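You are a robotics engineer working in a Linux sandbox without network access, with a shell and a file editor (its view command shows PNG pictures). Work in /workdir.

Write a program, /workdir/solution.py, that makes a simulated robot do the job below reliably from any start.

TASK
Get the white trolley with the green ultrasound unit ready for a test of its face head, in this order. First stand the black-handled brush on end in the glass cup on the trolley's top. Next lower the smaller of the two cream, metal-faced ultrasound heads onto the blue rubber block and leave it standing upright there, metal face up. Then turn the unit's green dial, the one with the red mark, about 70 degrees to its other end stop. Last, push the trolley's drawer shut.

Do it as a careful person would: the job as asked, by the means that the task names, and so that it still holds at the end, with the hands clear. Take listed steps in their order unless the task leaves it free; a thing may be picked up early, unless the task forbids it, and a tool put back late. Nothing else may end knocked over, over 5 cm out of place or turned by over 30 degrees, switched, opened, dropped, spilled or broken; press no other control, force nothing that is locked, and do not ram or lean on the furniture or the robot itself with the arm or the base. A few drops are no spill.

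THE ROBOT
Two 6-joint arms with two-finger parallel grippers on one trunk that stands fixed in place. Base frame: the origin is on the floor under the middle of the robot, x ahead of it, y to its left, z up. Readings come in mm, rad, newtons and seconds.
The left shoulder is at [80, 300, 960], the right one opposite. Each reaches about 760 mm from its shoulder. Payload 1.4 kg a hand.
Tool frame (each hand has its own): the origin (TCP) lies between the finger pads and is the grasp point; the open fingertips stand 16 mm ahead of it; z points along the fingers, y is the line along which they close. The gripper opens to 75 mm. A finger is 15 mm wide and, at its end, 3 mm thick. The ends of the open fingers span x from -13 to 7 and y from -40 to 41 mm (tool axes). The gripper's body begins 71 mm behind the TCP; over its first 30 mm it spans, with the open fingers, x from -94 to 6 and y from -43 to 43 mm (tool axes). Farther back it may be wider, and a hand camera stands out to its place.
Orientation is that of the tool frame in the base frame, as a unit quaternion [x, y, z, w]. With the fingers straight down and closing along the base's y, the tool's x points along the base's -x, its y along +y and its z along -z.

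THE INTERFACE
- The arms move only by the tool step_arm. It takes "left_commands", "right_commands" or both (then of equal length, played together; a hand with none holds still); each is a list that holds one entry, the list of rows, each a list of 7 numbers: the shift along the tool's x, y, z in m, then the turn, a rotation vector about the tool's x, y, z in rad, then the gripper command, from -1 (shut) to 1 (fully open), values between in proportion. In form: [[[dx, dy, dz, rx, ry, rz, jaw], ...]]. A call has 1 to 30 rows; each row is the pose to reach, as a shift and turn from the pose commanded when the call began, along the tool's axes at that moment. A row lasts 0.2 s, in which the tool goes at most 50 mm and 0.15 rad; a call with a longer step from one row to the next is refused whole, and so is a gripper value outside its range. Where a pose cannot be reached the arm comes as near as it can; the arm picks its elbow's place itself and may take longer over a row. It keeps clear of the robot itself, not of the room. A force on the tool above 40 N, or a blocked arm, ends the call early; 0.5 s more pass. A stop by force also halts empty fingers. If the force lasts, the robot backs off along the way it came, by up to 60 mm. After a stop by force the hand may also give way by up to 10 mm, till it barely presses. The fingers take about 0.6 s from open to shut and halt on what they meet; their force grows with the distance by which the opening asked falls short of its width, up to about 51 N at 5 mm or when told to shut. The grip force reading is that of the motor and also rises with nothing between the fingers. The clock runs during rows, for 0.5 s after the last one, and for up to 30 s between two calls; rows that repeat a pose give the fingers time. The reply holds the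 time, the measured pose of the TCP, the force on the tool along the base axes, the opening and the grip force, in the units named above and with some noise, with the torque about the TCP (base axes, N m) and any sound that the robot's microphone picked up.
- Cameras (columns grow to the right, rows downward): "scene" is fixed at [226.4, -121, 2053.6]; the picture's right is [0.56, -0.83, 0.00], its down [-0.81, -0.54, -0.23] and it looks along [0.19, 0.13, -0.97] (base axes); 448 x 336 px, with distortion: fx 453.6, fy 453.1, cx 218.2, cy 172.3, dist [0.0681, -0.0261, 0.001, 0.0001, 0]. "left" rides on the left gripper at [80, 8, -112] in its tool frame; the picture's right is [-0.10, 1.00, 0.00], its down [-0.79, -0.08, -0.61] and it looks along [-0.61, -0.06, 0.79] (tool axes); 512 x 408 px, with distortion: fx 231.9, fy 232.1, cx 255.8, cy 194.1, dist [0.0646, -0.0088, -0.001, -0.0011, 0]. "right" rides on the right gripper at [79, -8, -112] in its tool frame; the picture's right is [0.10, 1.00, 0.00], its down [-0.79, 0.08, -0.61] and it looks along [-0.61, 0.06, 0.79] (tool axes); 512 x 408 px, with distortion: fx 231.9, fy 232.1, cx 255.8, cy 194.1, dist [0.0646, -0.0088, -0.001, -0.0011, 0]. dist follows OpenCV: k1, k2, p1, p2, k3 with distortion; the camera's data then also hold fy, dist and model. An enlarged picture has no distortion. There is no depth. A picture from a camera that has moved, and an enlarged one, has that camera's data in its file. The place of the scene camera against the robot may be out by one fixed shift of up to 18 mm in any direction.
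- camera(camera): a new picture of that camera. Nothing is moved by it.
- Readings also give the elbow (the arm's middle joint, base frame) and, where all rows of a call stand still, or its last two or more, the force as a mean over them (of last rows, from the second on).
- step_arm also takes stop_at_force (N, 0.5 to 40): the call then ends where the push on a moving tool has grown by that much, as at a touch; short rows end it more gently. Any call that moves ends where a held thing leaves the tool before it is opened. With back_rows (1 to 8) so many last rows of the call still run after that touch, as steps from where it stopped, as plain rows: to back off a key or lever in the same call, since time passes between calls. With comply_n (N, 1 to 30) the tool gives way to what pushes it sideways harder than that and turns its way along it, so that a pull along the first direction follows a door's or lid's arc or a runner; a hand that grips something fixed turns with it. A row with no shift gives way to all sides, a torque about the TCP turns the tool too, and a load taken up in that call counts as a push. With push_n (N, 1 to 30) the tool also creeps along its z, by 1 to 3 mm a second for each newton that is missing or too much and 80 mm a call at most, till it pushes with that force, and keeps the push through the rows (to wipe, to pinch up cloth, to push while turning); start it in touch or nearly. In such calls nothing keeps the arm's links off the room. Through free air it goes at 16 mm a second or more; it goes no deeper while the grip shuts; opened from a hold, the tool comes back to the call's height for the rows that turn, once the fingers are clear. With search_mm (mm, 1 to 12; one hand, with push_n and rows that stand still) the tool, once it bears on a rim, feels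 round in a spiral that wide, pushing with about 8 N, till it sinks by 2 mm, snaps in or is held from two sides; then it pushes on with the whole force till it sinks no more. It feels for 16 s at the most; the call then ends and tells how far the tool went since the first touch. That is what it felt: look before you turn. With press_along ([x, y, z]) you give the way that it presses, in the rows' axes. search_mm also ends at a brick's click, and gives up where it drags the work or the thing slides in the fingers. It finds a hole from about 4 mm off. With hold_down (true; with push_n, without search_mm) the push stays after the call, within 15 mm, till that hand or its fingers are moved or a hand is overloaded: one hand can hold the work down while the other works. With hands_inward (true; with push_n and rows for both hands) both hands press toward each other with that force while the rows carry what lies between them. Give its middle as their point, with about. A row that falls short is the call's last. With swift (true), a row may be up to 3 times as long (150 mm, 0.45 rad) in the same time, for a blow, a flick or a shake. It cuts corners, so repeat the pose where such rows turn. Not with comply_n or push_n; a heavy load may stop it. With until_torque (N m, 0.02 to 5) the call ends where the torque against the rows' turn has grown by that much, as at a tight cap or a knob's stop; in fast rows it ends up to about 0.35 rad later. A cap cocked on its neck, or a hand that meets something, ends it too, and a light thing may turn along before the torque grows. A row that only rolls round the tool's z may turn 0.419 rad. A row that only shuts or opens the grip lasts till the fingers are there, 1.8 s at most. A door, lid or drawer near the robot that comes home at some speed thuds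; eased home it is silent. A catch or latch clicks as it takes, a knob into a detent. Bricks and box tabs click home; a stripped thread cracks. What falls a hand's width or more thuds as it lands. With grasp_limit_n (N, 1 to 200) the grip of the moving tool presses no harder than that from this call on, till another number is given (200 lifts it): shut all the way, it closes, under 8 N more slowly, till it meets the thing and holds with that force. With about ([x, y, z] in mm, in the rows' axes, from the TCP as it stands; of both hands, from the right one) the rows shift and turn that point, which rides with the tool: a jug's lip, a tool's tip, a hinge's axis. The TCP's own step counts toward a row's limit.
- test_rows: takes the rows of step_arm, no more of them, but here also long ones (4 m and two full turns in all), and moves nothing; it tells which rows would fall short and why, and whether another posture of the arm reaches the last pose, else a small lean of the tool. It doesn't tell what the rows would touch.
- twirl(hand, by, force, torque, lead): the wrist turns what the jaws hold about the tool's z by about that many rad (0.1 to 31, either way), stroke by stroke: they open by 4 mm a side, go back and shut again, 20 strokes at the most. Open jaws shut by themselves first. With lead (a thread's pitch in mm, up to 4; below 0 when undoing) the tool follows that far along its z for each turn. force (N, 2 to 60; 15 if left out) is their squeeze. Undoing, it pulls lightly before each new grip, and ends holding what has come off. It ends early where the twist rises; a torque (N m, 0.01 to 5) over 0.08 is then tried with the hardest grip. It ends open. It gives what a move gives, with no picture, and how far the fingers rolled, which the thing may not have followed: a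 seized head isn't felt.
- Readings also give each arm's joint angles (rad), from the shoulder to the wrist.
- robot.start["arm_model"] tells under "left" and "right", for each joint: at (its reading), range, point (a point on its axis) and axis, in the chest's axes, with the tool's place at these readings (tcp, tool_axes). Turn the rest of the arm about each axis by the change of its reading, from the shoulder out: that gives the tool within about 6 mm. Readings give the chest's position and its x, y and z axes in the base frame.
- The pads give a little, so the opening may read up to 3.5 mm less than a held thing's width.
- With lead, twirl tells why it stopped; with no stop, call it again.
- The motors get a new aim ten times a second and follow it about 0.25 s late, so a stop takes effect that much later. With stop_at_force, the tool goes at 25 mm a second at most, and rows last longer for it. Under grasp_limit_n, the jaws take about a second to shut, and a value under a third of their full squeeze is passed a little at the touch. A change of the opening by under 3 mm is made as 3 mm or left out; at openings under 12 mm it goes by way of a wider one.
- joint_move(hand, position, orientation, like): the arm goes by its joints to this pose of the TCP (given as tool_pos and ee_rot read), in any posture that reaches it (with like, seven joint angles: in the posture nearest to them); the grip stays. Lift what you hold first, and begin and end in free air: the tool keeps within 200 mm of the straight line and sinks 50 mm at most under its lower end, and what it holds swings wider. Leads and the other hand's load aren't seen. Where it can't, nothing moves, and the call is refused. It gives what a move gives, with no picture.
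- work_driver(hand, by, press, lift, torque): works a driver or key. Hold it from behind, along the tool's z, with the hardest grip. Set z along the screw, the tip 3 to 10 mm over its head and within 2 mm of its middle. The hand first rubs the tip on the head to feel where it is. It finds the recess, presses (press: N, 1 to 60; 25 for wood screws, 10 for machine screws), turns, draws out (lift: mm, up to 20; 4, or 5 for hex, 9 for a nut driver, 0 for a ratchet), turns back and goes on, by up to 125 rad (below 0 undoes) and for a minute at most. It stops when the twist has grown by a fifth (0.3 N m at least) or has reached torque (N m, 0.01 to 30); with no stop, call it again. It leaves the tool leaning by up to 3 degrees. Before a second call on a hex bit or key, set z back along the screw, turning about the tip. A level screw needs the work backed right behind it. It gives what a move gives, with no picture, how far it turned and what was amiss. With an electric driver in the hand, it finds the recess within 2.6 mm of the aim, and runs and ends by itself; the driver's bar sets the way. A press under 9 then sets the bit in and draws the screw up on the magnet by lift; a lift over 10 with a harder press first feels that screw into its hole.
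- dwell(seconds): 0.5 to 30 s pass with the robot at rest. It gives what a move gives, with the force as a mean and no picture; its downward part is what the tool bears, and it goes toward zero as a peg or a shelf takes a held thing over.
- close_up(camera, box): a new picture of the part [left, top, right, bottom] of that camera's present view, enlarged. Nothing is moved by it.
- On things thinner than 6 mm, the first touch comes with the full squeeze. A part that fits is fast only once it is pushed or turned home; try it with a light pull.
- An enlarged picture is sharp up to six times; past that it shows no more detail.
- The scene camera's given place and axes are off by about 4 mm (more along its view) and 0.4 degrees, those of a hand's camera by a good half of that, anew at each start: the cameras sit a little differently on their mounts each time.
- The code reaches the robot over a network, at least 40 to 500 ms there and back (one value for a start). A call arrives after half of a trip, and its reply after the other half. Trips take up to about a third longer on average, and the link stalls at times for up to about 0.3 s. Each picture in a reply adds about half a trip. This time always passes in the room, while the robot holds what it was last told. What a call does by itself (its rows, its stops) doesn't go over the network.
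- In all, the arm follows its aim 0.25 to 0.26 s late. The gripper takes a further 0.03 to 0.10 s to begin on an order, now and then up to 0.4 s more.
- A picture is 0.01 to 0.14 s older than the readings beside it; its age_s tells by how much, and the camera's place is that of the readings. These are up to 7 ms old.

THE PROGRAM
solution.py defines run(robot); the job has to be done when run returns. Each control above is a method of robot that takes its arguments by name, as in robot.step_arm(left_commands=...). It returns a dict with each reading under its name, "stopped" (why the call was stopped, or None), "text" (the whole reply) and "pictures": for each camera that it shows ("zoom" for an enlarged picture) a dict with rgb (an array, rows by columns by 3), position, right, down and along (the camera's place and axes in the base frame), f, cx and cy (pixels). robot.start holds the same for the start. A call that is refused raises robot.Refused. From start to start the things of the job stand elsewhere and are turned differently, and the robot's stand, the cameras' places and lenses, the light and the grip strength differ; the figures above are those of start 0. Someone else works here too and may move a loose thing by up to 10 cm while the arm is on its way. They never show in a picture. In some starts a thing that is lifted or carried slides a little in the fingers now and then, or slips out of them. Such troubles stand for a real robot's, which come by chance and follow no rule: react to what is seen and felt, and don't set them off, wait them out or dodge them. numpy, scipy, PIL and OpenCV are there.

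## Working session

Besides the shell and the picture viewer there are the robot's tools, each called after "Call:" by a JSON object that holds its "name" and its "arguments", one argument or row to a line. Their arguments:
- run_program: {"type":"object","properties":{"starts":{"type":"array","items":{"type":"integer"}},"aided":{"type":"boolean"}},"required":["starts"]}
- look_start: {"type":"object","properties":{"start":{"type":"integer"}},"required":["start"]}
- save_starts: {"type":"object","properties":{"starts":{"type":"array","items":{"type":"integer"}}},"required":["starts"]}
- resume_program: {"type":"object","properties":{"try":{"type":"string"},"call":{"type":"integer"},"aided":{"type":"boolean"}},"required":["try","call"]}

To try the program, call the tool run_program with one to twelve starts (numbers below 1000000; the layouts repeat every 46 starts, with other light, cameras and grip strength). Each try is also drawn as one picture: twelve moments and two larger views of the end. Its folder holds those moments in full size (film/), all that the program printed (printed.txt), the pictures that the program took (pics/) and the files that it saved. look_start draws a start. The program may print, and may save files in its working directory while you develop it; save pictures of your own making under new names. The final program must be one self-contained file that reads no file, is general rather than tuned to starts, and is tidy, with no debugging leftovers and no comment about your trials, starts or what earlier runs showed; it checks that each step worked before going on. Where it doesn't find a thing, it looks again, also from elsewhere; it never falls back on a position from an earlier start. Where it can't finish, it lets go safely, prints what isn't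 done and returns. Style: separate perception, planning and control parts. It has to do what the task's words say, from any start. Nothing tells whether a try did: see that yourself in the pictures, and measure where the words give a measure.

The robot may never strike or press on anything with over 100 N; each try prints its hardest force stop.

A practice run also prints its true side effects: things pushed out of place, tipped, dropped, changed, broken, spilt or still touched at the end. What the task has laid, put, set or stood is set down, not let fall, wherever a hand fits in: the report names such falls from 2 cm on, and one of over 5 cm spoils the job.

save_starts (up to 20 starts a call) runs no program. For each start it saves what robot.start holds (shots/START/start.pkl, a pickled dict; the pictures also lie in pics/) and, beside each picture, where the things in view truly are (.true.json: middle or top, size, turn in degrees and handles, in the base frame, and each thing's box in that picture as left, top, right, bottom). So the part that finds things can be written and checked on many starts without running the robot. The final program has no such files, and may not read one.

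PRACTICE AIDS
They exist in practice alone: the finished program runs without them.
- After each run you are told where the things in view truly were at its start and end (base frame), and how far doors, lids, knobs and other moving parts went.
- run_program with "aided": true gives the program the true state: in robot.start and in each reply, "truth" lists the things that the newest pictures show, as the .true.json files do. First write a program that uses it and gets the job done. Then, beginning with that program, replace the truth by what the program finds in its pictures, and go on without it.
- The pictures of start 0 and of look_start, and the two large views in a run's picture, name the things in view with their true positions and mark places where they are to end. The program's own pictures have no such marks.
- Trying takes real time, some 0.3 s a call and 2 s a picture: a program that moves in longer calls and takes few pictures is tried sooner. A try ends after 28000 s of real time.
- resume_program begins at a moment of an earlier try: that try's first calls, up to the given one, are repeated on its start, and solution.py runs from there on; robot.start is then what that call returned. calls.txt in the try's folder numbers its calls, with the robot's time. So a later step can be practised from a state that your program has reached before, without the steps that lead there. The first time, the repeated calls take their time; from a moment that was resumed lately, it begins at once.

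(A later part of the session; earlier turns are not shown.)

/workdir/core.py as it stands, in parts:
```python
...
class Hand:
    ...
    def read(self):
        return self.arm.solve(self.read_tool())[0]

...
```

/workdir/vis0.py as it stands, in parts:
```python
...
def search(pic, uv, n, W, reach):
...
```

View /tmp/m1.png

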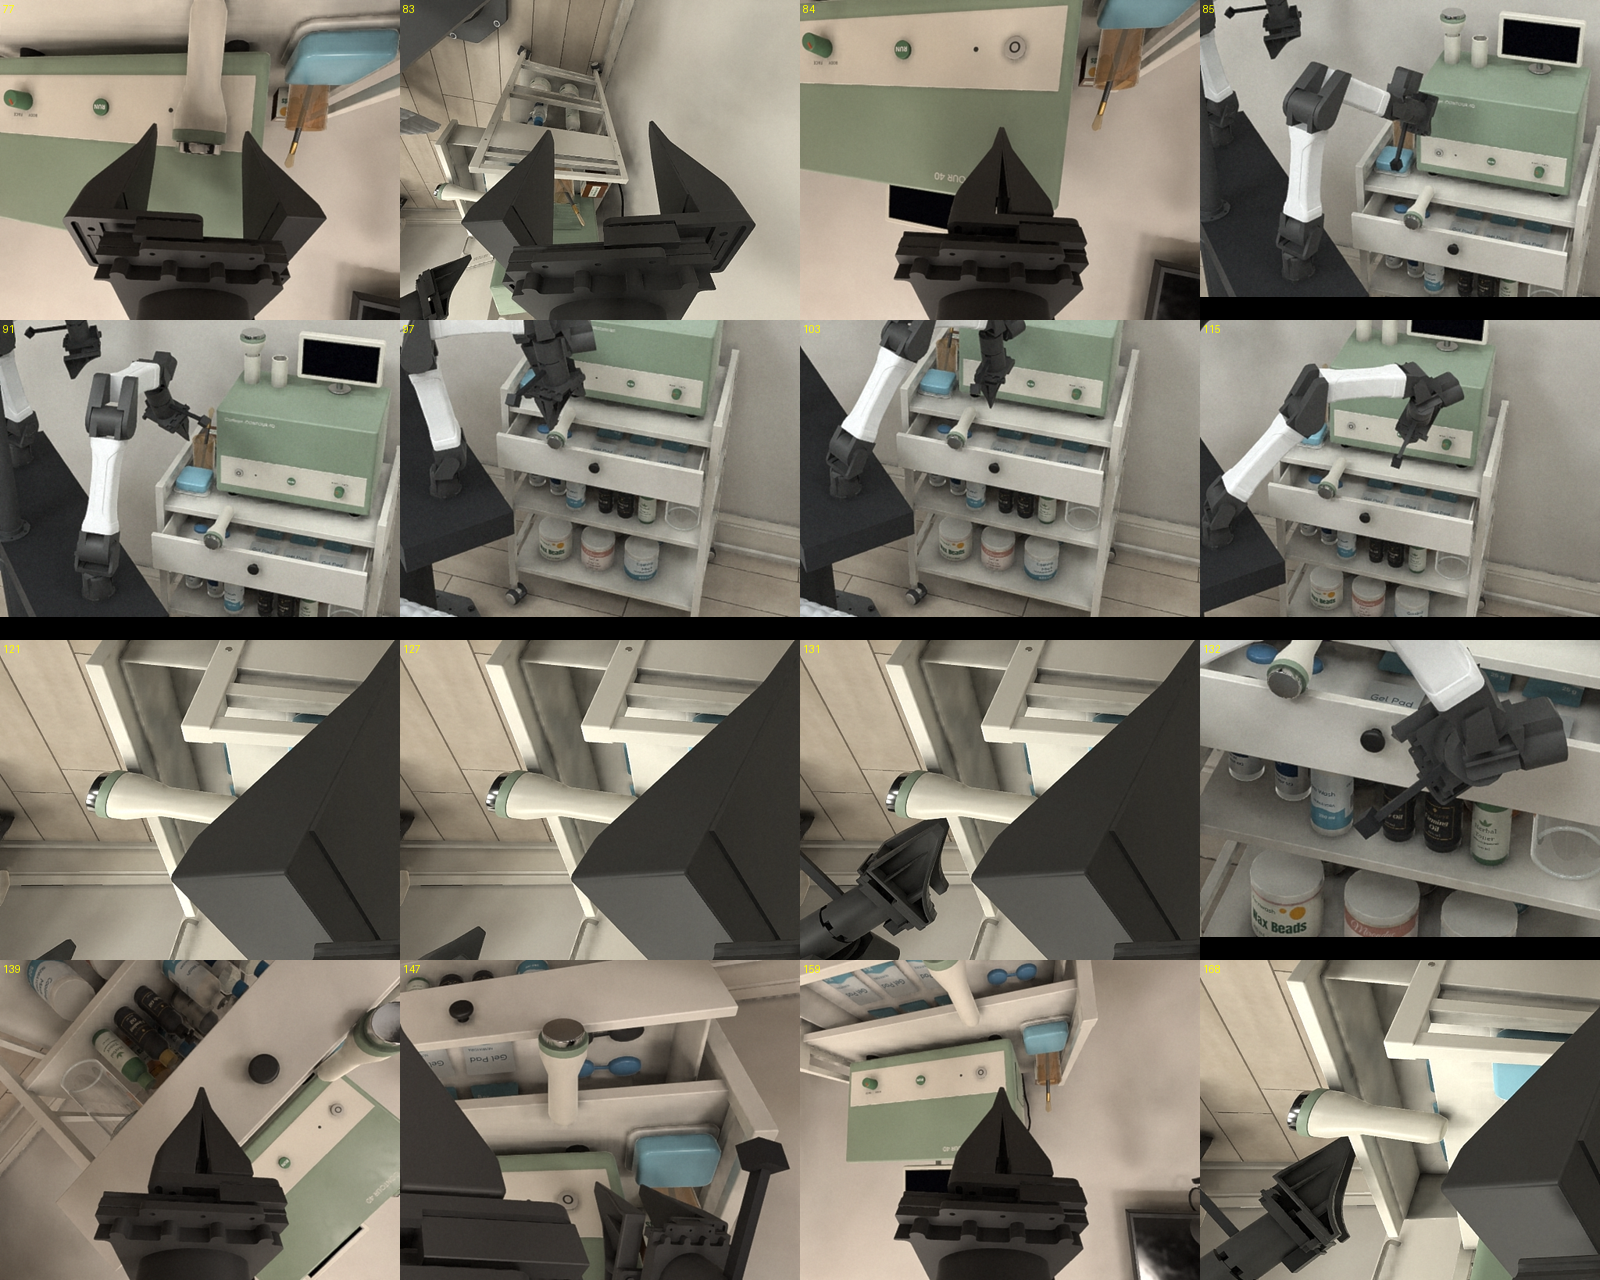

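```bash
cd /workdir && cat src/4_things.py
```

```text
# ======================================================================================================================
# Perception: the things, found by matching coloured shapes
# ======================================================================================================================

def ramp(value, none, full):
    return np.clip((value - none) / (full - none), 0, 1)


class View:
    """A picture whose camera pose is known, read as how well each pixel fits each named tint."""

    def __init__(self, picture, camera, white=None):
        picture.pose, self.picture, self.eye = camera, picture, camera[:3, 3]
        self.rays = picture.rays(np.dstack(np.meshgrid(*[np.arange(n) for n in picture.size])), camera)
        entry = ray_entry(self.eye, self.rays, SOLIDS)
        solid, depth = entry.argmin(-1), entry.min(-1)
        shown = depth < picture.cover
        self.depth = np.minimum(picture.cover, depth).astype(np.float32)
        self.before_unit = (shown & (solid == 0)).astype(np.float32)
        pale = picture.colour[shown & (solid >= 1) & (solid <= 4)]
        if white is None or len(pale) > 2000:
            pale = pale if len(pale) > 100 else picture.colour.reshape(-1, 3)
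            white = np.median(pale[pale[:, 0] >= np.percentile(pale[:, 0], 60)], 0)
        self.white, self.tints = white, {}

    def behind(self, boxes):
        """The same view, with what lies behind these boxes left out."""
        view = copy.copy(self)
        if len(boxes):
            view.depth = np.minimum(self.depth, ray_entry(self.eye, self.rays, boxes).min(-1)).astype(np.float32)
        return view

    def tint(self, name):
        if name not in self.tints:
            light, green, blue = np.moveaxis(self.picture.colour - self.white, 2, 0)
            tinged = ramp(green, .025, .06)
            self.tints[name] = {
                'plain': lambda: (1 - tinged) * ramp(np.abs(blue + .02), .2, .1) * ramp(light, -1.2, -.8),
                'sage': lambda: tinged * ramp(np.abs(blue), .2, .1),
                'blue': lambda: ramp(blue, .12, .26),
                'amber': lambda: ramp(blue, -.1, -.2) * ramp(green, -.035, -.01) * ramp(light, -.2, -.4),
                'clear': lambda: 1 - self.tint('amber'),
                'gold': lambda: ramp(blue, -.15, -.32) * ramp(green, .025, .055),
                'hair': lambda: ramp(blue, -.06, -.14) * ramp(light, -1.7, -1.3),
                'dark': lambda: ramp(self.hollows(light), .15, .55) * (1 - tinged) * ramp(blue, -.45, -.25),
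                'slate': lambda: self.tint('dark') * ramp(blue, -.2, -.1),
                'black': lambda: ramp(light, -.5, -1.),
                'pale': lambda: 1 - self.tint('black'),
                'red': lambda: ramp(blue, -.15, -.4) * ramp(green, .12, .04)}[name]().astype(np.float32)
        return self.tints[name]

    def hollows(self, light):
        """How much darker each pixel is than its surroundings, for things up to a finger wide."""
        near = np.percentile(self.depth[self.depth > 0], 10)
        size = int(np.clip(26 * self.picture.f / near, 7, 90)) | 1
        return cv2.morphologyEx(light, cv2.MORPH_BLACKHAT, np.ones((size, size), np.uint8))

    def compare(self, patches, poses, most):
        """Per pose and patch: area that faces the camera, area in view, area of the right tint, and evidence."""
        eyes, sums = carry(inverse(poses), [self.eye]), []
        for name, points, normals, area in patches:
            stride = max(round(sum(len(patch[1]) for patch in patches) / most), 1)
            points, normals = points[::stride], normals[::stride]
            pixels, depth = self.picture.project(points, inverse(poses) @ self.picture.pose)
            front = np.maximum((normals * unit(eyes - points)).sum(-1), 0) * area * stride
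            shown = front * (sample(self.depth, pixels, False) > depth - 6) * (depth > 20)
            right = shown * sample(self.tint(name), pixels)
            telling = float(name != 'clear')
            if name in ('sage', 'plain'):
                before_unit = sample(self.before_unit, pixels)
                telling = 1 - before_unit if name == 'sage' else before_unit
            sums.append([front.sum(-1), shown.sum(-1), right.sum(-1), (right * (1 + telling) - shown).sum(-1)])
        return np.array(sums)

    def trace(self, outline, poses):
        """Per pose: the length of the outline in view, and how much of it has an edge of the picture along it."""
        points, tangents, lengths = outline.seen_from(carry(inverse(poses), [self.eye]))
        cameras = inverse(poses) @ self.picture.pose
        pixels, depth = self.picture.project(points, cameras)
        across = unit(self.picture.project(points + tangents, cameras)[0] - pixels)[..., ::-1] * (1, -1)
        for side in (-3.5, 3.5):
            lengths = lengths * (sample(self.depth, pixels + side * across, False) > depth - 8) * (depth > 20)
        sharp = 0
        for gap in (1, 3):
            inner, outer = (sample(self.picture.colour, pixels + side * across) for side in (-gap, gap))
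            step = length((inner - outer) * np.float32([1, 3, 1.5]))
            sharp = sharp + step / (step + 0.12) / 2
        return np.array([lengths.sum(-1), (lengths * sharp).sum(-1)])

    def evidence(self, shape, poses, most):
        total = self.compare(shape.patches, poses, most)[:, 3].sum(0)
        return total + np.array([-9, 30]) @ self.trace(shape.outline, poses) if shape.outline else total


class Match:
    """The pose of a shape that best explains some views, out of a family of poses.

    With near, the search sets out from that pose alone. Reluctance tells how much more evidence a pose needs."""

    def __init__(self, views, shape, place, candidates, steps, rng, near=None, reluctance=lambda *values: 0):
        def evidence(values, most):
            parts = np.array_split(values, len(values) * (most + 400) // 400000 + 1)
            found = [weights @ [view.evidence(shape, place(*part.T), most) for view in views] for part in parts]
            return np.concatenate(found) - reluctance(*values.T)

        bounds = candidates.min(0) - np.multiply(steps, 3), candidates.max(0) + np.multiply(steps, 3)
        if near is not None:
            apart = length(carry(place(*candidates.T) - near, [0 * UP, 100 * UP])).max(1)
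            candidates = candidates[apart < apart.min() + 16]
        middle = place(*candidates.T)[:, :3, 3].mean(0)
        weights = np.array([1 / (1 + (length(view.eye - middle) / 350) ** 2) for view in views])
        scores, results = evidence(candidates, 250), []
        while len(results) < 3 and scores.max() > -np.inf:
            values = candidates[scores.argmax()]
            scores[(np.abs(candidates - values) < 3.5 * np.array(steps)).all(1)] = -np.inf
            spread = np.diag(np.square(steps, dtype=float))
            for _ in range(2 + 2 * len(steps)):
                tries = np.clip(rng.multivariate_normal(values, spread, 30 * len(steps) + 10), *bounds)
                better = tries[np.argsort(-evidence(tries, 1000))[:2 * len(steps) + 3]] - values
                values, spread = values + better.mean(0), 0.3 * spread + 0.7 * better.T @ better / len(better)
            results.append((evidence(values[None], 5000)[0], values))
        self.score, self.values = max(results, key=lambda result: result[0])
        self.pose = place(*self.values)
        sums = np.array([view.compare(shape.patches, self.pose[None], 5000)[..., 0] for view in views])
        tints = np.array([patch[0] for patch in shape.patches])
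        front, shown, right = np.stack([sums[:, tints == name, :3].sum(1) for name in dict.fromkeys(tints)], 1).T
        self.shown = (shown / (front + 1e-6)).max(1)
        self.fit = right @ weights / (shown @ weights + 1e-6)
        if shape.outline:
            shown, sharp = np.array([view.trace(shape.outline, self.pose[None])[:, 0] for view in views]).T
            self.shown = np.r_[self.shown, shown.max() / 400]
            self.fit = np.r_[self.fit, sharp @ weights / (shown @ weights + 1e-6)]

    def sure(self, shown, fit):
        """Whether enough of each tint and of the outline is in view, and enough of that looks right."""
        return bool((self.shown >= shown).all() and (self.fit >= fit).all())


def standing(x, y, yaw=0., z=TOP):
    return shift(x, y, z) @ spin(Z, yaw)


def free_spots(step, radius):
    """Places on the trolley's top, beside or before the unit, for the middle of a thing."""
    spots = grid(np.arange(BOARD[0], BOARD[1], step), np.arange(BOARD[2], BOARD[3], step))
    return spots[(spots[:, X] < UNIT[0] - radius) | (spots[:, Y] < UNIT[2] - radius)]


def find_head(views, rng, near=None, z=TOP):
    return Match(views, HEAD, lambda x, y: standing(x, y, 0., z), free_spots(5, 15), (4, 4), rng, near)


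def find_fallen_head(views, rng, near=None):
    def place(x, y, yaw):
        return shift(x, y, ground(y) + 21.5) @ spin(Z, yaw) @ spin(Y, 85.6 * DEG) @ shift(z=-80)

    spots = np.r_[free_spots(12, 15), grid(np.arange(-220, 221, 12), np.arange(-176, -16, 12))]
    candidates = np.concatenate([np.c_[spots, np.full(len(spots), yaw * DEG)] for yaw in range(0, 360, 15)])
    return Match(views, HEAD, place, candidates, (6, 6, 8 * DEG), rng, near)


def find_cup(views, rng, near=None):
    return Match(views, CUP, standing, free_spots(8, 25), (6, 6), rng, near)


def find_block(views, rng, near=None):
    spots = free_spots(10, 35)
    candidates = np.concatenate([np.c_[spots, np.full(len(spots), yaw * DEG)] for yaw in (-30, 0, 30)])
    return Match(views, BLOCK, standing, candidates, (7, 7, 10 * DEG), rng, near)


def lying_brush(x, y, yaw):
    """The brush with its ferrule over a point and its bristles pointing that way."""
    z = ground(y - (FERRULE - BRUSH_LENGTH / 2) * np.sin(yaw)) + 5
    return shift(x, y, z) @ spin(Z, yaw) @ spin(Y, np.pi / 2) @ shift(z=-FERRULE)


def gold_rays(view):
    """Rays from the camera to the largest golden patches."""
    _, _, stats, middles = cv2.connectedComponentsWithStats((view.tint('gold') > .5).astype(np.uint8))
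    largest = 1 + np.argsort(-stats[1:, cv2.CC_STAT_AREA])[:8]
    return view.picture.rays(middles[largest], view.picture.pose)


def find_lying_brush(views, rng, near=None):
    """A view along the brush tells little of its place that way, so a known place is given some weight there."""
    def reluctance(*values):
        return 0 if near is None else 3 * ((lying_brush(*values) - near)[..., :3, 3] @ near[:3, Z]) ** 2

    spots = [view.eye + ray * (z + 5 - view.eye[Z]) / ray[Z]
             for view in views for ray in gold_rays(view) if ray[Z] < 0 for z in (TOP, TRAY)]
    spots = [(x, y) for x, y, z in spots if abs(x) < 320 and -320 < y < (BOARD[3] if z > TOP else 25)]
    spots.append((0, 0) if near is None else carry(near, [FERRULE * UP])[0, :2])
    candidates = np.array([(*spot, yaw * DEG) for spot in spots for yaw in range(0, 360, 2)])
    return Match(views, BARE_BRUSH, lying_brush, candidates, (3, 3, 2 * DEG), rng, near, reluctance)


def find_held(views, shape, tool, held, rng):
    """A thing between the fingers, which may have pivoted on the pads and slid along them, mainly downward."""
    def place(aside, across, down, turn):
        return tool @ plumb @ shift(aside, across, down) @ plumb.T @ shift(z=8) @ spin(Y, turn) @ shift(z=-8) @ held

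    def reluctance(aside, across, down, turn):
        return 5 * aside ** 2 + 12 * across ** 2 + 8 * np.abs(down) + 12 * np.abs(turn) / DEG

    plumb = spin(Y, np.arctan2(-tool[Z, X], -tool[Z, Z]))
    candidates = grid(np.arange(-8, 9, 4), [0], np.arange(-16, 41, 4), np.arange(-30, 31, 3) * DEG)
    return Match(views, shape, place, candidates, (3, 1, 3, 2 * DEG), rng, reluctance=reluctance)


def find_standing_brush(views, cup, bristles_down, rng):
    """The brush from a point of the cup's floor up through a point of its mouth."""
    def inside(x, y, z, radius):
        pull = radius / np.maximum(np.hypot(x, y), radius)
        return vectors(x * pull, y * pull, z)

    def place(x, y, mouth_x, mouth_y):
        foot, mouth = inside(x, y, CUP_FLOOR + 2, 27), inside(mouth_x, mouth_y, CUP_HEIGHT, 31)
        return cup @ facing(foot, mouth - foot, (1, 0, 0)) @ brush_end(bristles_down)

    x, y, around = grid(*[np.arange(-24, 25, 8)] * 2, np.arange(0, 360, 10) * DEG).T
    candidates = np.c_[x, y, 26 * np.cos(around), 26 * np.sin(around)][np.hypot(x, y) < 28]
    return Match(views, BRUSH, place, candidates, (5, 5, 3, 3), rng)


def brush_end(bristles_down):
    """The brush's frame moved to the end that goes into the cup."""
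    return shift(z=BRUSH_LENGTH) @ spin(X, np.pi) if bristles_down else np.eye(4)


def on_front(point, turn=0.):
    """A frame on the trolley's front: z toward the viewer, y up and then turned clockwise."""
    return pose(place=point) @ spin(X, np.pi / 2) @ spin(Z, -turn)


def find_mark(views):
    """How far clockwise from upright the dial's red mark points, by the most frontal view that shows all of it."""
    for view in sorted(views, key=lambda view: -unit(DIAL - view.eye)[Y]):
        sight = unit(DIAL - view.eye)
        depth = (DIAL[Y] - view.eye[Y]) / np.maximum(view.rays[..., Y], 1e-3)
        spots = view.eye + view.rays * depth[..., None] - DIAL
        red = (view.tint('red') > .5) & (length(spots) < 25) & (view.depth > depth - 15)
        if sight[Y] > 0.2 and red.sum() > 20:
            smear = MARK_HEIGHT * sight[[X, Z]] / sight[Y]
            squares, axes = np.linalg.eigh(12 * np.cov(spots[red][:, [X, Z]].T) - np.outer(smear, smear))
            if squares[0] < 4.5 ** 2 and 7 ** 2 < squares[1] < 13 ** 2:
                return np.arctan(axes[0, 1] / axes[1, 1])
    return None


def find_drawer(views, rng, near=None):
    """The knob along its way, or only within a short stretch of where it is expected."""
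    outs = np.arange(-6, DRAWER_TRAVEL, 2)
    outs = outs if near is None else outs[np.argsort(np.abs(outs - near))[:20]]
    return Match(views, DRAWER_KNOB, lambda out: on_front(KNOB - vectors(0, out, 0)), grid(outs), [2], rng)
```

```bash
cd /workdir && cat mk.sh; cat harness.py | head -150; cat replay.py
```

```text
#!/bin/bash
# usage: mk.sh mode...  -> solution.py with harness and the given self-made mishaps
python build.py harness.py
if [ $# -gt 0 ]; then echo "_MODES = '$*'.split()" >> solution.py; cat inject.py >> solution.py; fi
# ---------------- development harness (not part of the final program)
import pickle, sys, time, traceback
np.set_printoptions(precision=1, suppress=True, linewidth=200)
_LOG = open('log.txt', 'w'); _REC = []; _S = dict(n=0, truth={}, job=None, pics=0)
_NAMES = {'mask brush': 'brush', 'stick cup': 'cup', 'face ultrasound head': 'head', 'test block': 'block'}
def _log(*a):
    print('[%d]' % _S['n'], *a, file=_LOG, flush=True)
def _short(v):
    if isinstance(v, Plan): return 'Plan(c%.1f clr%.0f p%s z%s)' % (v.cost, v.clearance, v.tools[-1][:3, 3], v.tools[-1][:3, 2] * 100)
    if isinstance(v, Move): return 'Move(c%.1f %s %s %s)' % (v.cost, v.side, _short(v.pick), _short(v.place))
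    if isinstance(v, Match): return 'Match(v%s z%.0f s%s f%s e%.0f)' % (np.round(v.values, 2).tolist(), v.pose[2, 3], (v.shown * 100).astype(int), (v.fit * 100).astype(int), v.score)
    if isinstance(v, tuple): return '(' + ', '.join(_short(x) for x in v) + ')'
    if isinstance(v, np.ndarray) and v.shape == (4, 4): return 'T%s' % v[:3, 3]
    if isinstance(v, np.ndarray) and v.size > 8: return 'array%s' % (v.shape,)
    if isinstance(v, float): return '%.2f' % v
    return str(v)[:150]
def _truth(reply):
    for t in reply.get('truth') or []:
        if t['name'] == 'white trolley drawer' and 'F' not in _S:
            v = -unit(t['axis']); _S['F'] = pose(np.stack([[v[1], -v[0], 0], v, UP], 1), np.r_[np.array(t['centre'][:2]) + v[:2] * (t['now'] - 100), 0])
    for t in reply.get('truth') or []:
        if 'F' not in _S: break
        if t['name'] in _NAMES:
            val = (tuple(carry(inverse(_S['F']), [t['centre']])[0].round().astype(int).tolist()), round(t.get('yaw', 0) - np.arctan2(_S['F'][1, 0], _S['F'][0, 0]) / DEG), t.get('tilt'))
        elif 'now' in t: val = t['now']
        else: continue
        if _S['truth'].get(t['name']) != val: _log('      TRUE', t['name'], val)
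        _S['truth'][t['name']] = val
class _Proxy:
    def __init__(self, robot):
        for c in ('left', 'right', 'scene'):
            if c not in robot.start['pictures']: robot.start['pictures'][c] = robot.camera(camera=c)['pictures'][c]
        self._r = robot; self.start = robot.start; self.Refused = robot.Refused; _REC.append(('start', {}, robot.start)); _truth(robot.start)
    def __getattr__(self, name):
        def call(**kw):
            try: r = getattr(self._r, name)(**kw)
            except self.Refused as e:
                _log('REFUSED', name, e); raise
            _S['n'] += 1
            if name == 'close_up':
                _S['pics'] += 1; _log('   pic', _S['pics'], kw['camera'], kw['box'])
            elif r.get('stopped') or r.get('heard') or 'out of reach' in r.get('text', ''): _log('   REPLY', r.get('stopped'), r.get('heard'), [l for l in r['text'].splitlines() if 'out of reach' in l])
            _REC.append((name, kw, {k: v for k, v in r.items()})); _truth(r)
            return r
        return call
def _trace(owner, name, after=None):
    f = owner[name] if isinstance(owner, dict) else getattr(owner, name)
    def g(*a, **k):
        t0 = time.time(); r = f(*a, **k)
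        _log(name, after(r, *a, **k) if after else _short(r), '%.1fs' % (time.time() - t0) if time.time() - t0 > 2 else '')
        return r
    if isinstance(owner, dict): owner[name] = g
    else: setattr(owner, name, g)
    return g
def _at(h, goal=None):
    T = h.tool(); e = '' if goal is None else 'miss %s %s' % (difference(T, goal)[3:], difference(T, goal)[:3] / DEG)
    return '%s at %s %s w%.1f F%s' % (h.side, T[:3, 3], e, h.width(), np.array(h.readings[h.side + '_wrist_force']))
for _n in [n for n in list(globals()) if n.startswith('find_') or n in ('plan_brush_shift', 'plan_head', 'plan_dial', 'plan_drawer', 'plan_view', 'plan_drawer_pull', 'plan_brush_drag', 'plan_brush_fish', 'plan_dial_rub')]:
    _g = _trace(globals(), _n)
    for _k, _v in list(globals().get('LOOKS', {}).items()):
        _v.finders[:] = [_g if _f.__name__ == _n else _f for _f in _v.finders]
_trace(Hand, 'line', lambda r, h, goal, *a, **k: _at(h, np.reshape(goal, (-1, 4, 4))[-1]))
_trace(Hand, 'settle', lambda r, h, q, *a: _at(h, inverse(h.trolley()) @ h.arm.tool(q)) + ' trim %s' % (h.trim / DEG))
_trace(Hand, 'grip', lambda r, h, *a, **k: '%s ' % (a,) + _at(h))
_trace(Job, 'travel', lambda r, j, h, q, *a, **k: _at(h, inverse(h.trolley()) @ h.arm.tool(q)) + ' dq %s' % ((h.joints() - q) / DEG * h.way))
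_trace(Job, 'review_head', lambda r, j, h: 'off %.1f lean %.1f' % (r[0], r[1] / DEG))
_trace(Job, 'pinch_brush', lambda r, j, h, p: 'bd%d %s' % (j.bristles_down, _short(p)))
_align = align
def align(picture, guess, doubt, rng):
    r = _align(picture, guess, doubt, rng); e = difference(r[0], guess); _log('   align n%d f%.2f' % r[2:], e[:3] / DEG, e[3:]); return r
_run = run
def run(robot):
    import builtins
    _print = builtins.print
    def both(*a, **k):
        if 'file' not in k: _log('PRINT', *a)
        _print(*a, **k)
    globals()['print'] = both
    t0 = time.time()
    if robot.start['time'] > 0: Hand.rise = lambda h: None
    try: _run(_Proxy(robot))
    except Exception: both(traceback.format_exc()[-900:])
    both('calls', _S['n'], 'pics', _S['pics'], '%.0fs' % (time.time() - t0))
    pickle.dump(_REC, open('rec.pkl', 'wb'))
def _held(r, j, h, v):
    T = h.tool() @ h.hold.pose; mid = carry(T, [(0, 0, 87.5 if h.hold.name == 'brush' else 69)])[0]
    t = _S['truth'].get({'brush': 'mask brush', 'head': 'face ultrasound head'}[h.hold.name])
    return 'n%d est %s err %s' % (len(v), mid, t and mid - t[0])
_trace(Job, 'review_hold', _held)
"""Replays a recorded run through core.py's perception: yields (call index, camera name, Picture, camera pose)."""
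import pickle, sys
from core import *
from tools import montage
class Fake:
    def __init__(s,start): s.start=start
def replay(path, upto=10**9):
    rec=pickle.load(open(path+'/rec.pkl','rb')); readings=dict(rec[0][2]); robot=Fake(rec[0][2])
    hands={s:Hand(robot,s,readings) for s in('left','right')}; S={}
    def screens():
        b=[post(*p[:2],p[2]-h/2,p[2]+h/2,0,r)[:6] for p,r,h in S.get('t',{}).values()]
        return np.reshape(b,(-1,6))
    def note(rep):
        for t in rep.get('truth') or []:
            if t['name']=='white trolley drawer' and 'F' not in S:
                v=-unit(t['axis']); S['F']=pose(np.stack([[v[1],-v[0],0],v,UP],1),np.r_[np.array(t['centre'][:2])+v[:2]*(t['now']-100),0])
        for t in rep.get('truth') or []:
            z={'face ultrasound head':(20,138),'test block':(42,36),'stick cup':(26,90)}.get(t['name'])
            if z and 'F' in S: S.setdefault('t',{})[t['name']]=(carry(inverse(S['F']),[t['centre']])[0],*z)
    note(rec[0][2]); eyes=Eyes(robot,hands,screens,np.random.default_rng(0)); eyes.hands=hands
    last={}; 
    for k,(n,kw,rep) in enumerate(rec[1:upto+1],1):
        note(rep)
        if n!='close_up':
            before={s:h.read() for s,h in hands.items()}; readings.update(rep)
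            for s,h in hands.items():
                if s+'_commands' in kw or kw.get('hand')==s: h.way=np.clip(h.way+(h.read()-before[s])/(0.1*DEG),-1,1); h.moves+=1
            continue
        name=kw['camera']; p=Picture(rep['pictures']['zoom']); p.rgb=rep['pictures']['zoom']['rgb']
        if eyes.calibration is None:
            f=[]
            for t in guess_trolley(p):
                eyes.use(t); p.cover[:]=1e4; f.append((eyes.fit('scene',p)[1],eyes.calibration.trolley()))
            eyes.use(max(f,key=lambda e:e[0])[1]); continue
        mv=0 if name=='scene' else hands[name].moves
        if last.get(name,[None])[0]!=mv: cam=eyes.fit(name,p)[0]; last[name]=(mv,cam); v=View(p,cam,eyes.white.get(name)); eyes.white[name]=v.white
        else: cam=last[name][1]; eyes.mask(name,p,cam); v=View(p,cam,eyes.white[name])
        yield k,name,v,eyes
def edges_on(v):
    p=v.picture; im=p.rgb.copy(); e=Edges(p,p.pose); off,clear,shown=e.offsets(3)
    for px,o,c,s in zip(e.pixels,off,clear,shown):
        if s: cv2.circle(im,px.round().astype(int).tolist(),1,(0,255,0) if c>.1 and abs(o)<1.2 else (255,0,0),-1)
    return im
def shape_on(im,v,shape,T,col=(255,0,255)):
    for name,pts,nor,a in shape:
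        px,d=v.picture.project(carry(T,pts[::3]))
        for q in px[(d>20)&(np.abs(px).max(1)<3000)].round().astype(int):
            if 0<=q[0]<im.shape[1] and 0<=q[1]<im.shape[0]: im[q[1],q[0]]=col
    return im
if __name__=='__main__':
    want=list(map(int,sys.argv[2:])); ims=[]
    for k,name,v,eyes in replay(sys.argv[1],max(want)):
        if k in want: ims.append(edges_on(v))
    montage(ims,min(len(ims),3),'/workdir/view.png')
```

```bash
cd /workdir && sed -n 1,200p src/2_models.py
```

```text
# ======================================================================================================================
# Models: the arms
# ======================================================================================================================

class Arm:
    """Kinematics of one arm in the base frame. Joints: yaw, three pitches, wrist swing, roll."""
    SHOULDER, UPPER, FORE, ELBOW, WRIST, TOOL_X, TOOL_Z = 20., 264., 245., 60., 74.2, 43.8, 166.1
    JOINTS = [0, 1, 3, 4, 5, 6]
    ZERO = np.array([0, 0, 0, 0, np.pi / 2, 0])
    RANGE = np.array([[-2.583, 3.019], [-1.536, 2.059], [0.035, 3.054], [-1.536, 1.536], [0.035, 3.107],
                      [-2.059, 2.059]])
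    MASSES = [((0, 0, 130), 1.2), ((-55, 0, 130), 0.9), ((-30, 0, 55), 0.45), ((0, 0, 10), 0.4), ((-40, 0, -85), 0.7)]

    def __init__(self, side):
        self.side = side
        mirror = 1 if side == 'left' else -1
        self.base = np.array([60., 300. * mirror, 960.])
        self.sign = np.array([-mirror, 1, 1, 1, -mirror, -mirror])
        ends = (self.RANGE - self.ZERO[:, None]) * self.sign[:, None]
        self.low, self.high = ends.min(1), ends.max(1)
        self.rest = np.array([22. * mirror, -8, 98, 80, 0, 45 * mirror]) * DEG

    def links(self, q):
        """Frames of the upper arm, the forearm, the two wrist links and the tool."""
        q = np.moveaxis(np.asarray(q, float), -1, 0)
        upper = shift(*self.base) @ spin(Z, q[0]) @ shift(x=self.SHOULDER) @ spin(Y, q[1])
        fore = upper @ shift(z=self.UPPER) @ spin(Y, q[2])
        wrist = fore @ shift(x=-self.ELBOW, z=self.FORE) @ spin(Y, q[3])
        swing = wrist @ shift(z=self.WRIST) @ spin(X, q[4])
        return [upper, fore, wrist, swing, swing @ spin(Z, q[5]) @ shift(x=self.TOOL_X, z=self.TOOL_Z)]

    def tool(self, q):
        return self.links(q)[-1]

    def balls(self, q, parts, frame=np.eye(4)):
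        """Balls fixed to the links, in the base frame or as carried by another."""
        return np.concatenate([carry_balls(frame @ link, part) for link, part in zip(self.links(q), parts)],
                              -2).astype(np.float32)

    def solve(self, tool):
        """Joint angles for tool poses, and how far the elbow is from stretched (negative: out of reach)."""
        turn = tool[..., :3, :3]
        wrist = tool[..., :3, 3] - turn[..., Z] * self.TOOL_Z - turn[..., X] * self.TOOL_X - self.base
        yaw = np.arctan2(wrist[..., Y], wrist[..., X])
        local = spin(Z, -yaw)[..., :3, :3] @ turn
        pitch = np.arctan2(local[..., X, Z], local[..., Z, Z]) % (2 * np.pi)
        out = length(wrist[..., :2]) - self.SHOULDER - self.WRIST * np.sin(pitch)
        rise = wrist[..., Z] - self.WRIST * np.cos(pitch)
        fore = np.hypot(self.FORE, self.ELBOW)
        cosine = (out ** 2 + rise ** 2 - self.UPPER ** 2 - fore ** 2) / (2 * self.UPPER * fore)
        bend = np.arccos(np.clip(cosine, -1, 1))
        shoulder = np.arctan2(out, rise) - np.arctan2(fore * np.sin(bend), self.UPPER + fore * np.cos(bend))
        elbow = bend + np.arctan2(self.ELBOW, self.FORE)
        q = np.stack([yaw, shoulder, elbow, pitch - shoulder - elbow, -np.arcsin(np.clip(local[..., Y, Z], -1, 1)),
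                      np.arctan2(local[..., Y, X], local[..., Y, Y])], -1)
        return q, np.where(cosine > 1, 1 - cosine, bend)

    def weight(self, q):
        """Torque of the arm's own weight on each joint (N m)."""
        links = self.links(q)
        torque = np.zeros(np.shape(q))
        for joint, (link, axis) in enumerate([(0, Y), (1, Y), (2, Y), (3, X), (3, Z)], start=1):
            for frame, (centre, mass) in list(zip(links, self.MASSES))[joint - 1:]:
                lever = (carry(frame, [centre])[..., 0, :] - links[link][..., :3, 3]) / 1000
                torque[..., joint] += (links[link][..., :3, axis] * np.cross(lever, -9.81 * mass * UP)).sum(-1)
        return torque


LINK_BALLS = [np.array(balls, float) for balls in (
    chain((0, 0, 60), (0, 0, 264), 5, 40),
    chain((0, 0, 0), (-55, 0, 55), 2, 42) + chain((-60, 0, 90), (-60, 0, 245), 6, 37),
    chain((0, 0, 30), (-60, 0, 45), 3, 27) + chain((-45, 0, 72), (-65, 0, 72), 2, 37),
    chain((0, 0, -5), (0, 0, 65), 4, 32))]
PALM_BALLS = np.array([(88, 0, -122, 24)] + chain((0, 0, -122), (60, 0, -122), 4, 9)
                      + [(x, y, -86, 17) for x in (-8, -32, -56, -80) for y in (-28, 0, 28)], float)
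ROUGH_BALLS = [part[::2] for part in LINK_BALLS] + [np.array(
    [(88, 0, -122, 24)] + [(x, y, -80, 26) for x in (-12, -72) for y in (-26, 26)]
    + [(-4, y, z, 22) for y in (-24, 24) for z in (-38, -4)], float)]
FINGER_SECTIONS = [(14, 4, (-6, -1, 4)), (7, 6, (-10, -3, 3)), (-2, 9, (-14, 1)), (-14, 12, (-20, 0)),
                   (-28, 16, (-28, -2)), (-44, 20, (-42, -22, -3)), (-62, 24, (-80, -55, -30, -5))]
FINGER_HULL = [(6, 0, 16), (6, 3, 16), (-8, 0, 16), (-8, 3, 16), (7, 0, -72), (7, 26, -68), (-90, 0, -62),
               (-90, 26, -62), (6, 20, -45)]
PALM_HULL = grid((-94, 8), (-46, 46), (-74, -100))
TRUNK = [[-75, 165, -430, 430, 780, 880, 0], [-100, 50, -60, 60, 0, 2500, 30], [60, 60, 300, 300, 860, 1000, 62],
         [60, 60, -300, -300, 860, 1000, 62], [-3000, 3000, -3000, 3000, 1500, 3000, 0]]
OPEN, FINGERTIP = 75., 16.


def finger_balls(opening):
    return np.array([(x, side * (opening + thick) / 2, z, thick / 2)
                     for side in (-1, 1) for z, thick, xs in FINGER_SECTIONS for x in xs])


def carry_balls(frame, balls):
    centres = carry(frame, balls[:, :3])
    return np.concatenate([centres, np.broadcast_to(balls[:, 3:], centres.shape[:-1] + (1,))], -1)


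# ======================================================================================================================
# Models: the trolley and the things on it. Boxes are [x from, x to, y from, y to, z from, z to].
# ======================================================================================================================

TOP = 765.
BOARD = [-277, 277, -13, 379, 747.3, TOP]
UNIT = [-160, 250, 61, 321, 782, 1032.7]
PANEL = [-144.8, 234.5, 59, 61, 815.5, 900.7]
SCREEN = [23.3, 217, 231, 232, 1080, 1179]
MONITOR = [12, 228, 232, 255, 1069, 1190]
RAILS = [[-298, -283, 0, 364, 798, 822], [283, 298, 0, 364, 798, 822]]
POSTS = [[x, x + 21, y, y + 36, 0, 824] for x in (-301, 280) for y in (-20.5, 348)]
DRAWER_FRONT = np.array([-275.6, 275.6, -21.4, -7.5, 637.5, 744.2])
KNOB, DRAWER_TRAVEL, TRAY = np.array([0, -38.5, 708]), 270., 650.
DIAL = np.array([170, 40.5, 853])
DIAL_RADIUS, DIAL_SWEEP, MARK_HEIGHT = 11., 70 * DEG, 1.4
BUTTONS = [np.array([45, 55.8, 857]), np.array([-95, 55.6, 857])]
SOLIDS = np.array([UNIT, PANEL, BOARD] + RAILS + POSTS + [MONITOR], float)


def drawer_walls(out):
    """The front and the two sides of the drawer when it is that far out."""
    front = DRAWER_FRONT - (0, 0, out, out, 0, 0)
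    return np.array([front] + [[x, x + 28, front[2], BOARD[2], *front[4:]] for x in (-276, 248)])


def ground(y):
    """The height that a thing lies at when its middle is that far back: on the trolley's top or in the drawer."""
    return np.where(y > BOARD[2] - 3, TOP, TRAY)


def in_drawer(frame):
    return frame[Z, 3] < DRAWER_FRONT[5]


def lies(frame):
    return abs(frame[Z, Z]) < 0.5


def lathe(tint, profile, weight=1., step=3.):
    """A patch of colour on a surface of revolution about z, from a profile of (height, radius)."""
    points, normals = [], []
    for (z0, r0), (z1, r1) in zip(profile, profile[1:]):
        rings = max(round(np.hypot(z1 - z0, r1 - r0) / step), 1)
        for t in (np.arange(rings) + .5) / rings:
            radius = r0 + t * (r1 - r0)
            count = max(round(2 * np.pi * radius / step), 1)
            angle = (np.arange(count) + 0.618 * len(points)) * 2 * np.pi / count
            points.append(vectors(radius * np.cos(angle), radius * np.sin(angle), z0 + t * (z1 - z0)))
            normals.append(unit(vectors((z1 - z0) * np.cos(angle), (z1 - z0) * np.sin(angle), r0 - r1)))
    return tint, np.concatenate(points), np.concatenate(normals), weight * step ** 2


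def sheet(tint, points, normal, area):
    return tint, points, np.tile(np.array(normal, float), (len(points), 1)), area


class Outline:
    """The edges that a body of revolution shows: its two sides, and rims given as (height, radius, upward lean)."""

    def __init__(self, profile, rims):
        heights, radii = np.array(profile, float).T
        self.z = np.arange(heights[0] + 1.5, heights[-1], 3)
        self.radius = np.interp(self.z, heights, radii)
        self.flare = np.interp(self.z + .5, heights, radii) - np.interp(self.z - .5, heights, radii)
        angle = np.arange(24) * np.pi / 12
        outward = vectors(np.cos(angle), np.sin(angle), 0)
        self.rim = np.concatenate([outward * radius + z * UP for z, radius, _ in rims])
        self.rim_normal = np.concatenate([outward + lean * UP for _, _, lean in rims])

    def seen_from(self, eyes):
        """Points, tangents and the length of edge that each stands for, for eyes (n x 1 x 3) in the body's frame."""
        cosine = (self.radius + self.flare * (eyes[..., Z] - self.z)) / (length(eyes[..., :2]) + 1e-6)
        parts = []
        for side in (-1, 1):
            angle = np.arctan2(eyes[..., Y], eyes[..., X]) + side * np.arccos(np.clip(cosine, -1, 1))
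            outward = vectors(np.cos(angle), np.sin(angle), 0)
            points = outward * self.radius[:, None] + self.z[:, None] * UP
            parts.append((points, outward * self.flare[:, None] + UP,
                          3 * (np.abs(cosine) < 1) * length(unit(eyes - points)[..., :2])))
        rim = np.broadcast_to(self.rim, (len(eyes),) + self.rim.shape)
        front = (self.rim_normal * (eyes - rim)).sum(-1) > 0
        parts.append((rim, unit(np.cross(UP, rim)), front * length(rim[..., :2]) * np.pi / 12))
        return [np.concatenate(part, 1) for part in zip(*parts)]


Shape = namedtuple('Shape', 'patches outline', defaults=[None])
BRUSH_LENGTH, FERRULE = 175., 128.
HEAD_HEIGHT, COLLAR, NECK = 138., 122., 68.
CUP_HEIGHT, CUP_FLOOR, BLOCK_HEIGHT = 90., 7., 36.
BRUSH, BARE_BRUSH = (  # Through the cup's glass the handle may look brown; bare, it is a neutral grey.
    Shape([lathe(handle, [(1, 3.6), (115, 5)], 1, 2), lathe('gold', [(117, 5.2), (140, 5.2)], 4, 2),
           lathe('hair', [(144, 4), (172, 4)], 1, 2)],
          Outline([(0, 3.6), (115, 5), (140, 5.2)], [(0, 3, -1), (116, 5.2, 0), (140.5, 5.2, 0)]))
    for handle in ('dark', 'slate'))
HEAD = Shape([lathe('plain', [(4, 13.5), (12, 16.3), (75, 15.4), (106, 23.7), (118, 24)], 0.5, 4),
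              lathe('sage', [(119, 25), (130, 25), (130, 22)], 4, 2.5)],
             Outline([(0, 9.5), (4, 13.5), (12, 16.3), (75, 15.4), (106, 23.7), (118, 24.2), (120, 25), (130, 25)],
                     [(0, 9.5, -0.6), (119, 24.7, 0), (130, 24.7, 0.5), (138, 20.5, 3)]))
CUP = Shape([lathe('amber', [(2, 29), (90, 31.5), (90, 0)], 1, 4), lathe('clear', [(0, 39), (5, 35)], 5, 4)],
            Outline([(0, 29), (90, 31.5)], [(0, 29, 0), (90, 31.5, 9)]))
BLOCK_TOP = grid(*[np.arange(-40, 41, 4)] * 2, [BLOCK_HEIGHT])
```

```bash
cd /workdir && grep -n "^def \|^class \|    def " src/5_planning.py; python - <<'EOF'
import re
s=open('/workdir/src/5_planning.py').read()
def show(n):
    m=re.search(r'^def %s\(.*?(?=^def |^class |\Z)'%n,s,re.S|re.M); print(m.group(0) if m else 'no '+n)
for n in ['obstacles','lies','in_drawer','overhang','hangs_by_tips']: show(n)
for n in re.findall(r'^def (\w*head\w*)',s,re.M): show(n)
EOF
```

```text
9:def cheapest(options):
13:def post(x, y, low, high, radius, half=0.):
18:def obstacles(things, drawer):
45:class Planner:
48:    def __init__(self, arm, calibration, room, other, opening, load=NO_BALLS):
63:    def without(self, name, load=NO_BALLS):
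67:    def holding(self, name, held):
71:    def tools(self, q):
74:    def joints(self, tools):
79:    def clearance(self, q, touching=()):
86:    def own_clearance(self, q, as_read):
96:    def best(self, paths, costs, least, ample, touching=()):
113:    def route(self, start, goal, margin, rng):
118:        def free(q):
121:        def passable(a, b):
125:        def usable(nodes, count):
151:    def effort(self, changes, middles):
158:def shortest_way(nodes, costs, passable):
177:def ball_gaps(balls, others):
183:def solid_gaps(points, solids):
192:def in_sight(eyes, targets, boxes):
197:def plan_view(planner, now, targets, boxes, margin, avoid, rng, distance=(200, 420), along=None):
212:    def seen(points):
233:def overhang(name, frame):
240:def squared(brush, tool):
247:def plan_brush_pick(planner, brush, along, tilt, flip, skew=0.):
264:def staleness(spots, tried):
269:def plan_brush_drag(planner, brush, tried):
291:def plan_brush_fish(planner, brush, tried):
310:def plan_brush_place(planner, cup, held, bristles_down, now=None):
325:def plan_brush(planners, brush, cup, bristles_down):
341:def plan_brush_shift(planners, brush, cup):
358:def plan_head_carry(planner, head, block, held):
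373:def plan_head_place(planner, block, held, now=None):
380:def head_grips(fallen):
392:def hangs_by_tips(held):
398:def plan_head(planners, head, block):
419:def plan_dial(planner, wanted):
431:def plan_dial_rub(planner, way):
442:def plan_drawer_pull(planner, out, more):
454:def plan_drawer(planner, out):
def obstacles(things, drawer):
    """What the arms keep clear of, by name, from the known poses of things and how far the drawer is out."""
    room = {
        'board': [[-280, 280, -14, 380, 0, TOP, 0]],
        'unit': [[-148, 238, 73, 309, TOP, 1033, 12], PANEL + [0]] + [post(b[X], 63, 846, 868, 0, 8) for b in BUTTONS],
        'dial': [[159, 181, 40, 59, 842, 864, 0]],
        'frame': [[-301, -280, -21, 385, 0, 825, 0], [280, 301, -21, 385, 0, 825, 0],
                  [-155, 235, 205, 290, 1033, 1195, 0], [-280, -160, 255, 380, TOP, 835, 0]],
        'drawer': [[*wall, 0] for wall in drawer_walls(drawer)],
        'tray': [[-276, 276, DRAWER_FRONT[2] - drawer, -14, 637, TRAY + 13, 0]],
        'knob': [[-15, 15, KNOB[Y] - drawer, -14, 693, 723, 0]],
        'surroundings': [[-3000, 3000, 430, 3000, 0, 3000, 0], [380, 3000, -3000, 3000, 0, 3000, 0],
                         [-3000, 3000, -3000, 3000, 0, 590, 0]]}
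    for name, frame in things.items():
        x, y, z = frame[:3, 3]
        if name == 'cup':
            room[name] = [post(x, y, z, z + CUP_HEIGHT, 32)]
        elif name == 'block':
            room[name] = [post(x, y, z, z + BLOCK_HEIGHT, 20, 28)]
        else:
            balls = carry_balls(frame, BALLS[name])
            room[name] = [post(x, y, z - r * .7, z + r * .7, r) for x, y, z, r in balls]
            if name == 'head' and not lies(frame):
                room['head margin'] = [post(x, y, z, z + HEAD_HEIGHT + 3, 30)]
    return room



no lies
no in_drawer
def overhang(name, frame):
    """How far a lying thing has to go toward the front to be out from under the unit or the trolley's top."""
    x, y, _, radius = carry_balls(frame, BALLS[name]).T
    edge = BOARD[2] if in_drawer(frame) else np.where(x > UNIT[0] - radius, PANEL[2], np.inf)
    return max((y + radius + 4 - edge).max(), 0)



def hangs_by_tips(held):
    """Whether the head's collar has slid to the end or the edge of the fingers."""
    x, _, z = carry(held, [COLLAR * UP])[0]
    return z > FINGERTIP - 5 or x > 5



def plan_head_carry(planner, head, block, held):
    """The upright head up, round the unit's corner, over the block and down on it, then the hand back."""
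    turn = np.arange(-90, 91, 15) * DEG
    start, goal = carry(head, [100 * UP])[0] - 100 * UP, block[:3, 3] + BLOCK_HEIGHT * UP
    if start[X] > UNIT[0] - 25:
        start[Y] = min(start[Y], PANEL[2] - 38)
    corner = np.array([min(start[X], UNIT[0] - 45), start[Y]])
    high = max(start[Z], goal[Z] + HOVER)
    stops = [(start, 0), ((*start[:2], high), 0), ((*corner, high), .5), ((*goal[:2], high), 1), (goal, 1)]
    yaw = np.arctan2(head[Y, X], head[X, X])
    paths = np.stack([shift(*place) @ spin(Z, yaw + turn * part) @ inverse(held) for place, part in stops], 1)
    paths = np.concatenate([paths, paths[:, -1:] @ shift(z=-75)], 1)
    return planner.holding('head', held).best(paths, (turn / (70 * DEG)) ** 2, 3, 20, ('board', 'block'))



def plan_head_place(planner, block, held, now=None):
    """The same for a head that comes by some other way to over the block, turned as suits best."""
    starts = block @ shift(z=BLOCK_HEIGHT + HOVER) @ spin(Z, np.arange(0, 360, 15) * DEG)
    plans = filter(None, (plan_head_carry(planner, start, block, held) for start in starts))
    return min(plans, key=lambda plan: plan.cost + (0 if now is None else length(plan.joints[0] - now)), default=None)



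def head_grips(fallen):
    """Tool poses in the head's frame, and their costs. It stands best held by the collar, well inside the fingers,
    with the camera under the hand, where it sees the whole head. Lying, it is taken by the neck."""
    azimuth, pitch, flip = grid(np.arange(0, 360, 10 if fallen else 15), np.arange(5 if fallen else 35, 76, 10),
                                (0, 180)).T * DEG
    grips = shift(z=NECK if fallen else COLLAR) @ spin(Z, azimuth) @ spin(Y, np.pi / 2 + pitch) @ spin(Z, flip)
    if fallen:
        return grips @ shift(x=3, z=-6), ((pitch - 25 * DEG) / (25 * DEG)) ** 2
    costs = ((pitch - 55 * DEG) / (25 * DEG)) ** 2 + 4 * (grips[:, Z, X] > 0)
    return np.r_[grips @ shift(x=12, z=11), grips @ shift(x=8, z=4)], np.r_[costs, costs + 2]



def plan_head(planners, head, block):
    """The arm and its way to take the head such that it can then be set on the block; if fallen, it is stood up."""
    grips, costs = head_grips(lies(head))
    grasps, touching, options = head @ grips, ('head',), []
    paths = slide(grasps @ shift(z=-85), grasps, 3)
    if lies(head):
        above = (TOP + 85 - head[Z, 3]) * UP - 25 * grasps[:, :3, Z]
        paths, costs = slide(pose(place=above) @ grasps, grasps, 6), costs + (grasps[:, Z, Y] / 0.3) ** 2
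        touching += ('tray' if in_drawer(head) else 'board',)
    for planner in planners:
        untried = costs.copy()
        for _ in range(30 if lies(head) else 14):
            pick = planner.without('margin').best(paths, untried, 4, 20, touching)
            if not pick or pick.cost > 1e3:
                break
            untried[pick.index], held = 1e3, inverse(grips[pick.index])
            place = plan_head_place(planner, block, held) if lies(head) else plan_head_carry(planner, head, block, held)
            options.append(place and Move(pick.cost + place.cost, planner.arm.side, pick, place))
    return cheapest(options)
```

```bash
cd /workdir && cat inject.py
```

```text
# ---------------- dev only: self-made mishaps, to test the recoveries
_done = set()
def _once(k):
    if k in _done or k not in _MODES: return False
    _done.add(k); _log('INJECT', k); return True
def _let_go(job, hand):
    hand.grip(min(hand.width() + 20, 75)); hand.line(hand.tool() @ shift(z=-25), .3); hand.grip(0); job.check_hold(hand)
_pb = Job.pinch_brush
def _pinch(job, hand, pick):
    _pb(job, hand, pick)
    if _once('drawer'):
        b = hand.tool() @ hand.hold.pose @ shift(z=87)
        hand.line(shift(y=-60 - b[Y, 3]) @ hand.tool(), .3); _let_go(job, hand)
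    if _once('carry'):
        hand.line(shift(z=40, y=15) @ hand.tool(), .3); _let_go(job, hand)
Job.pinch_brush = _pinch
_tb = Job.take_brush
def _take(job):
    if _once('under'):
        b = job.locate('brush')
        plan, hand = job.choose('brush', [plan_brush_drag(p, b) for p in job.planners(0)])
        job.start_on(hand, plan, 0); hand.line(plan.tools[1], .25, 2)
        dy = 60 - carry(b, [(0, 0, 87)])[0, Y]
        hand.line(shift(y=-25) @ plan.tools[2], .2); hand.line(shift(y=-25, z=-11) @ plan.tools[2], .2)
        hand.line(shift(y=dy - 11, z=-11) @ plan.tools[2], .12); hand.line(plan.tools[0], .3)
    return _tb(job)
Job.take_brush = _take
_hp = Job.head_path
_cnt = [0]
def _head_path(job, hand):
    _cnt[0] += 1
    if _cnt[0] == 2 and _once('head'): _let_go(job, hand)
    if _cnt[0] == 2 and _once('topple'):
        h = hand.tool() @ hand.hold.pose
        goal = shift(h[0, 3] + 10, 18, 775) @ spin(Y, 24 * DEG) @ pose(h[:3, :3]) @ inverse(hand.hold.pose)
        hand.line(goal, .3); _let_go(job, hand)
    return _hp(job, hand)
Job.head_path = _head_path
_gr = Job.grasp
def _grasp(job, hand, name, tools, opening):
    if name == 'head' and _once('slide'): hand.line(shift(z=29) @ tools[-1], .2, 2.5)
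    return _gr(job, hand, name, tools, opening)
Job.grasp = _grasp
_pb2 = Job.pinch_brush
def _pinch2(job, hand, pick):
    _pb2(job, hand, pick)
    if _once('far'):
        p = job.planner(hand, BRUSH_OPENING).without('brush')
        for dx, dy in ((90, 0), (70, 0), (70, -12), (50, 0), (50, -12), (30, -12)):
            path = shift(x=dx, y=dy) @ pick.tools
            if p.best(path[None], np.zeros(1), 4, 20, ('board', 'drawer')):
                job.put_down(hand, path); raise Setback('test: put further off by %d' % dx)
Job.pinch_brush = _pinch2
if 'end' in _MODES:
    _pbp = plan_brush_pick
    def plan_brush_pick(planner, brush, along, tilt, flip, skew=0.):
        return _pbp(planner, brush, along, tilt, flip, skew) if along < 25 and tilt < -45 * DEG and (skew > .4 or brush[Y, Z] > .2) else None
if 'lastonly' in _MODES:
    _loc = Job.locate
    Job.locate = lambda j, n: None
    Job.stand_brush = Job.set_head = Job.turn_dial = Job.last_look = lambda j: None
if 'brushonly' in _MODES:
    Job.set_head = Job.turn_dial = Job.shut_drawer = Job.last_look = lambda j: None
if 'along45' in _MODES:
    _st = staleness
    def staleness(spots, tried): return _st(spots, tried) + 20 * (spots[:, X] > 220) * (not tried)
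```

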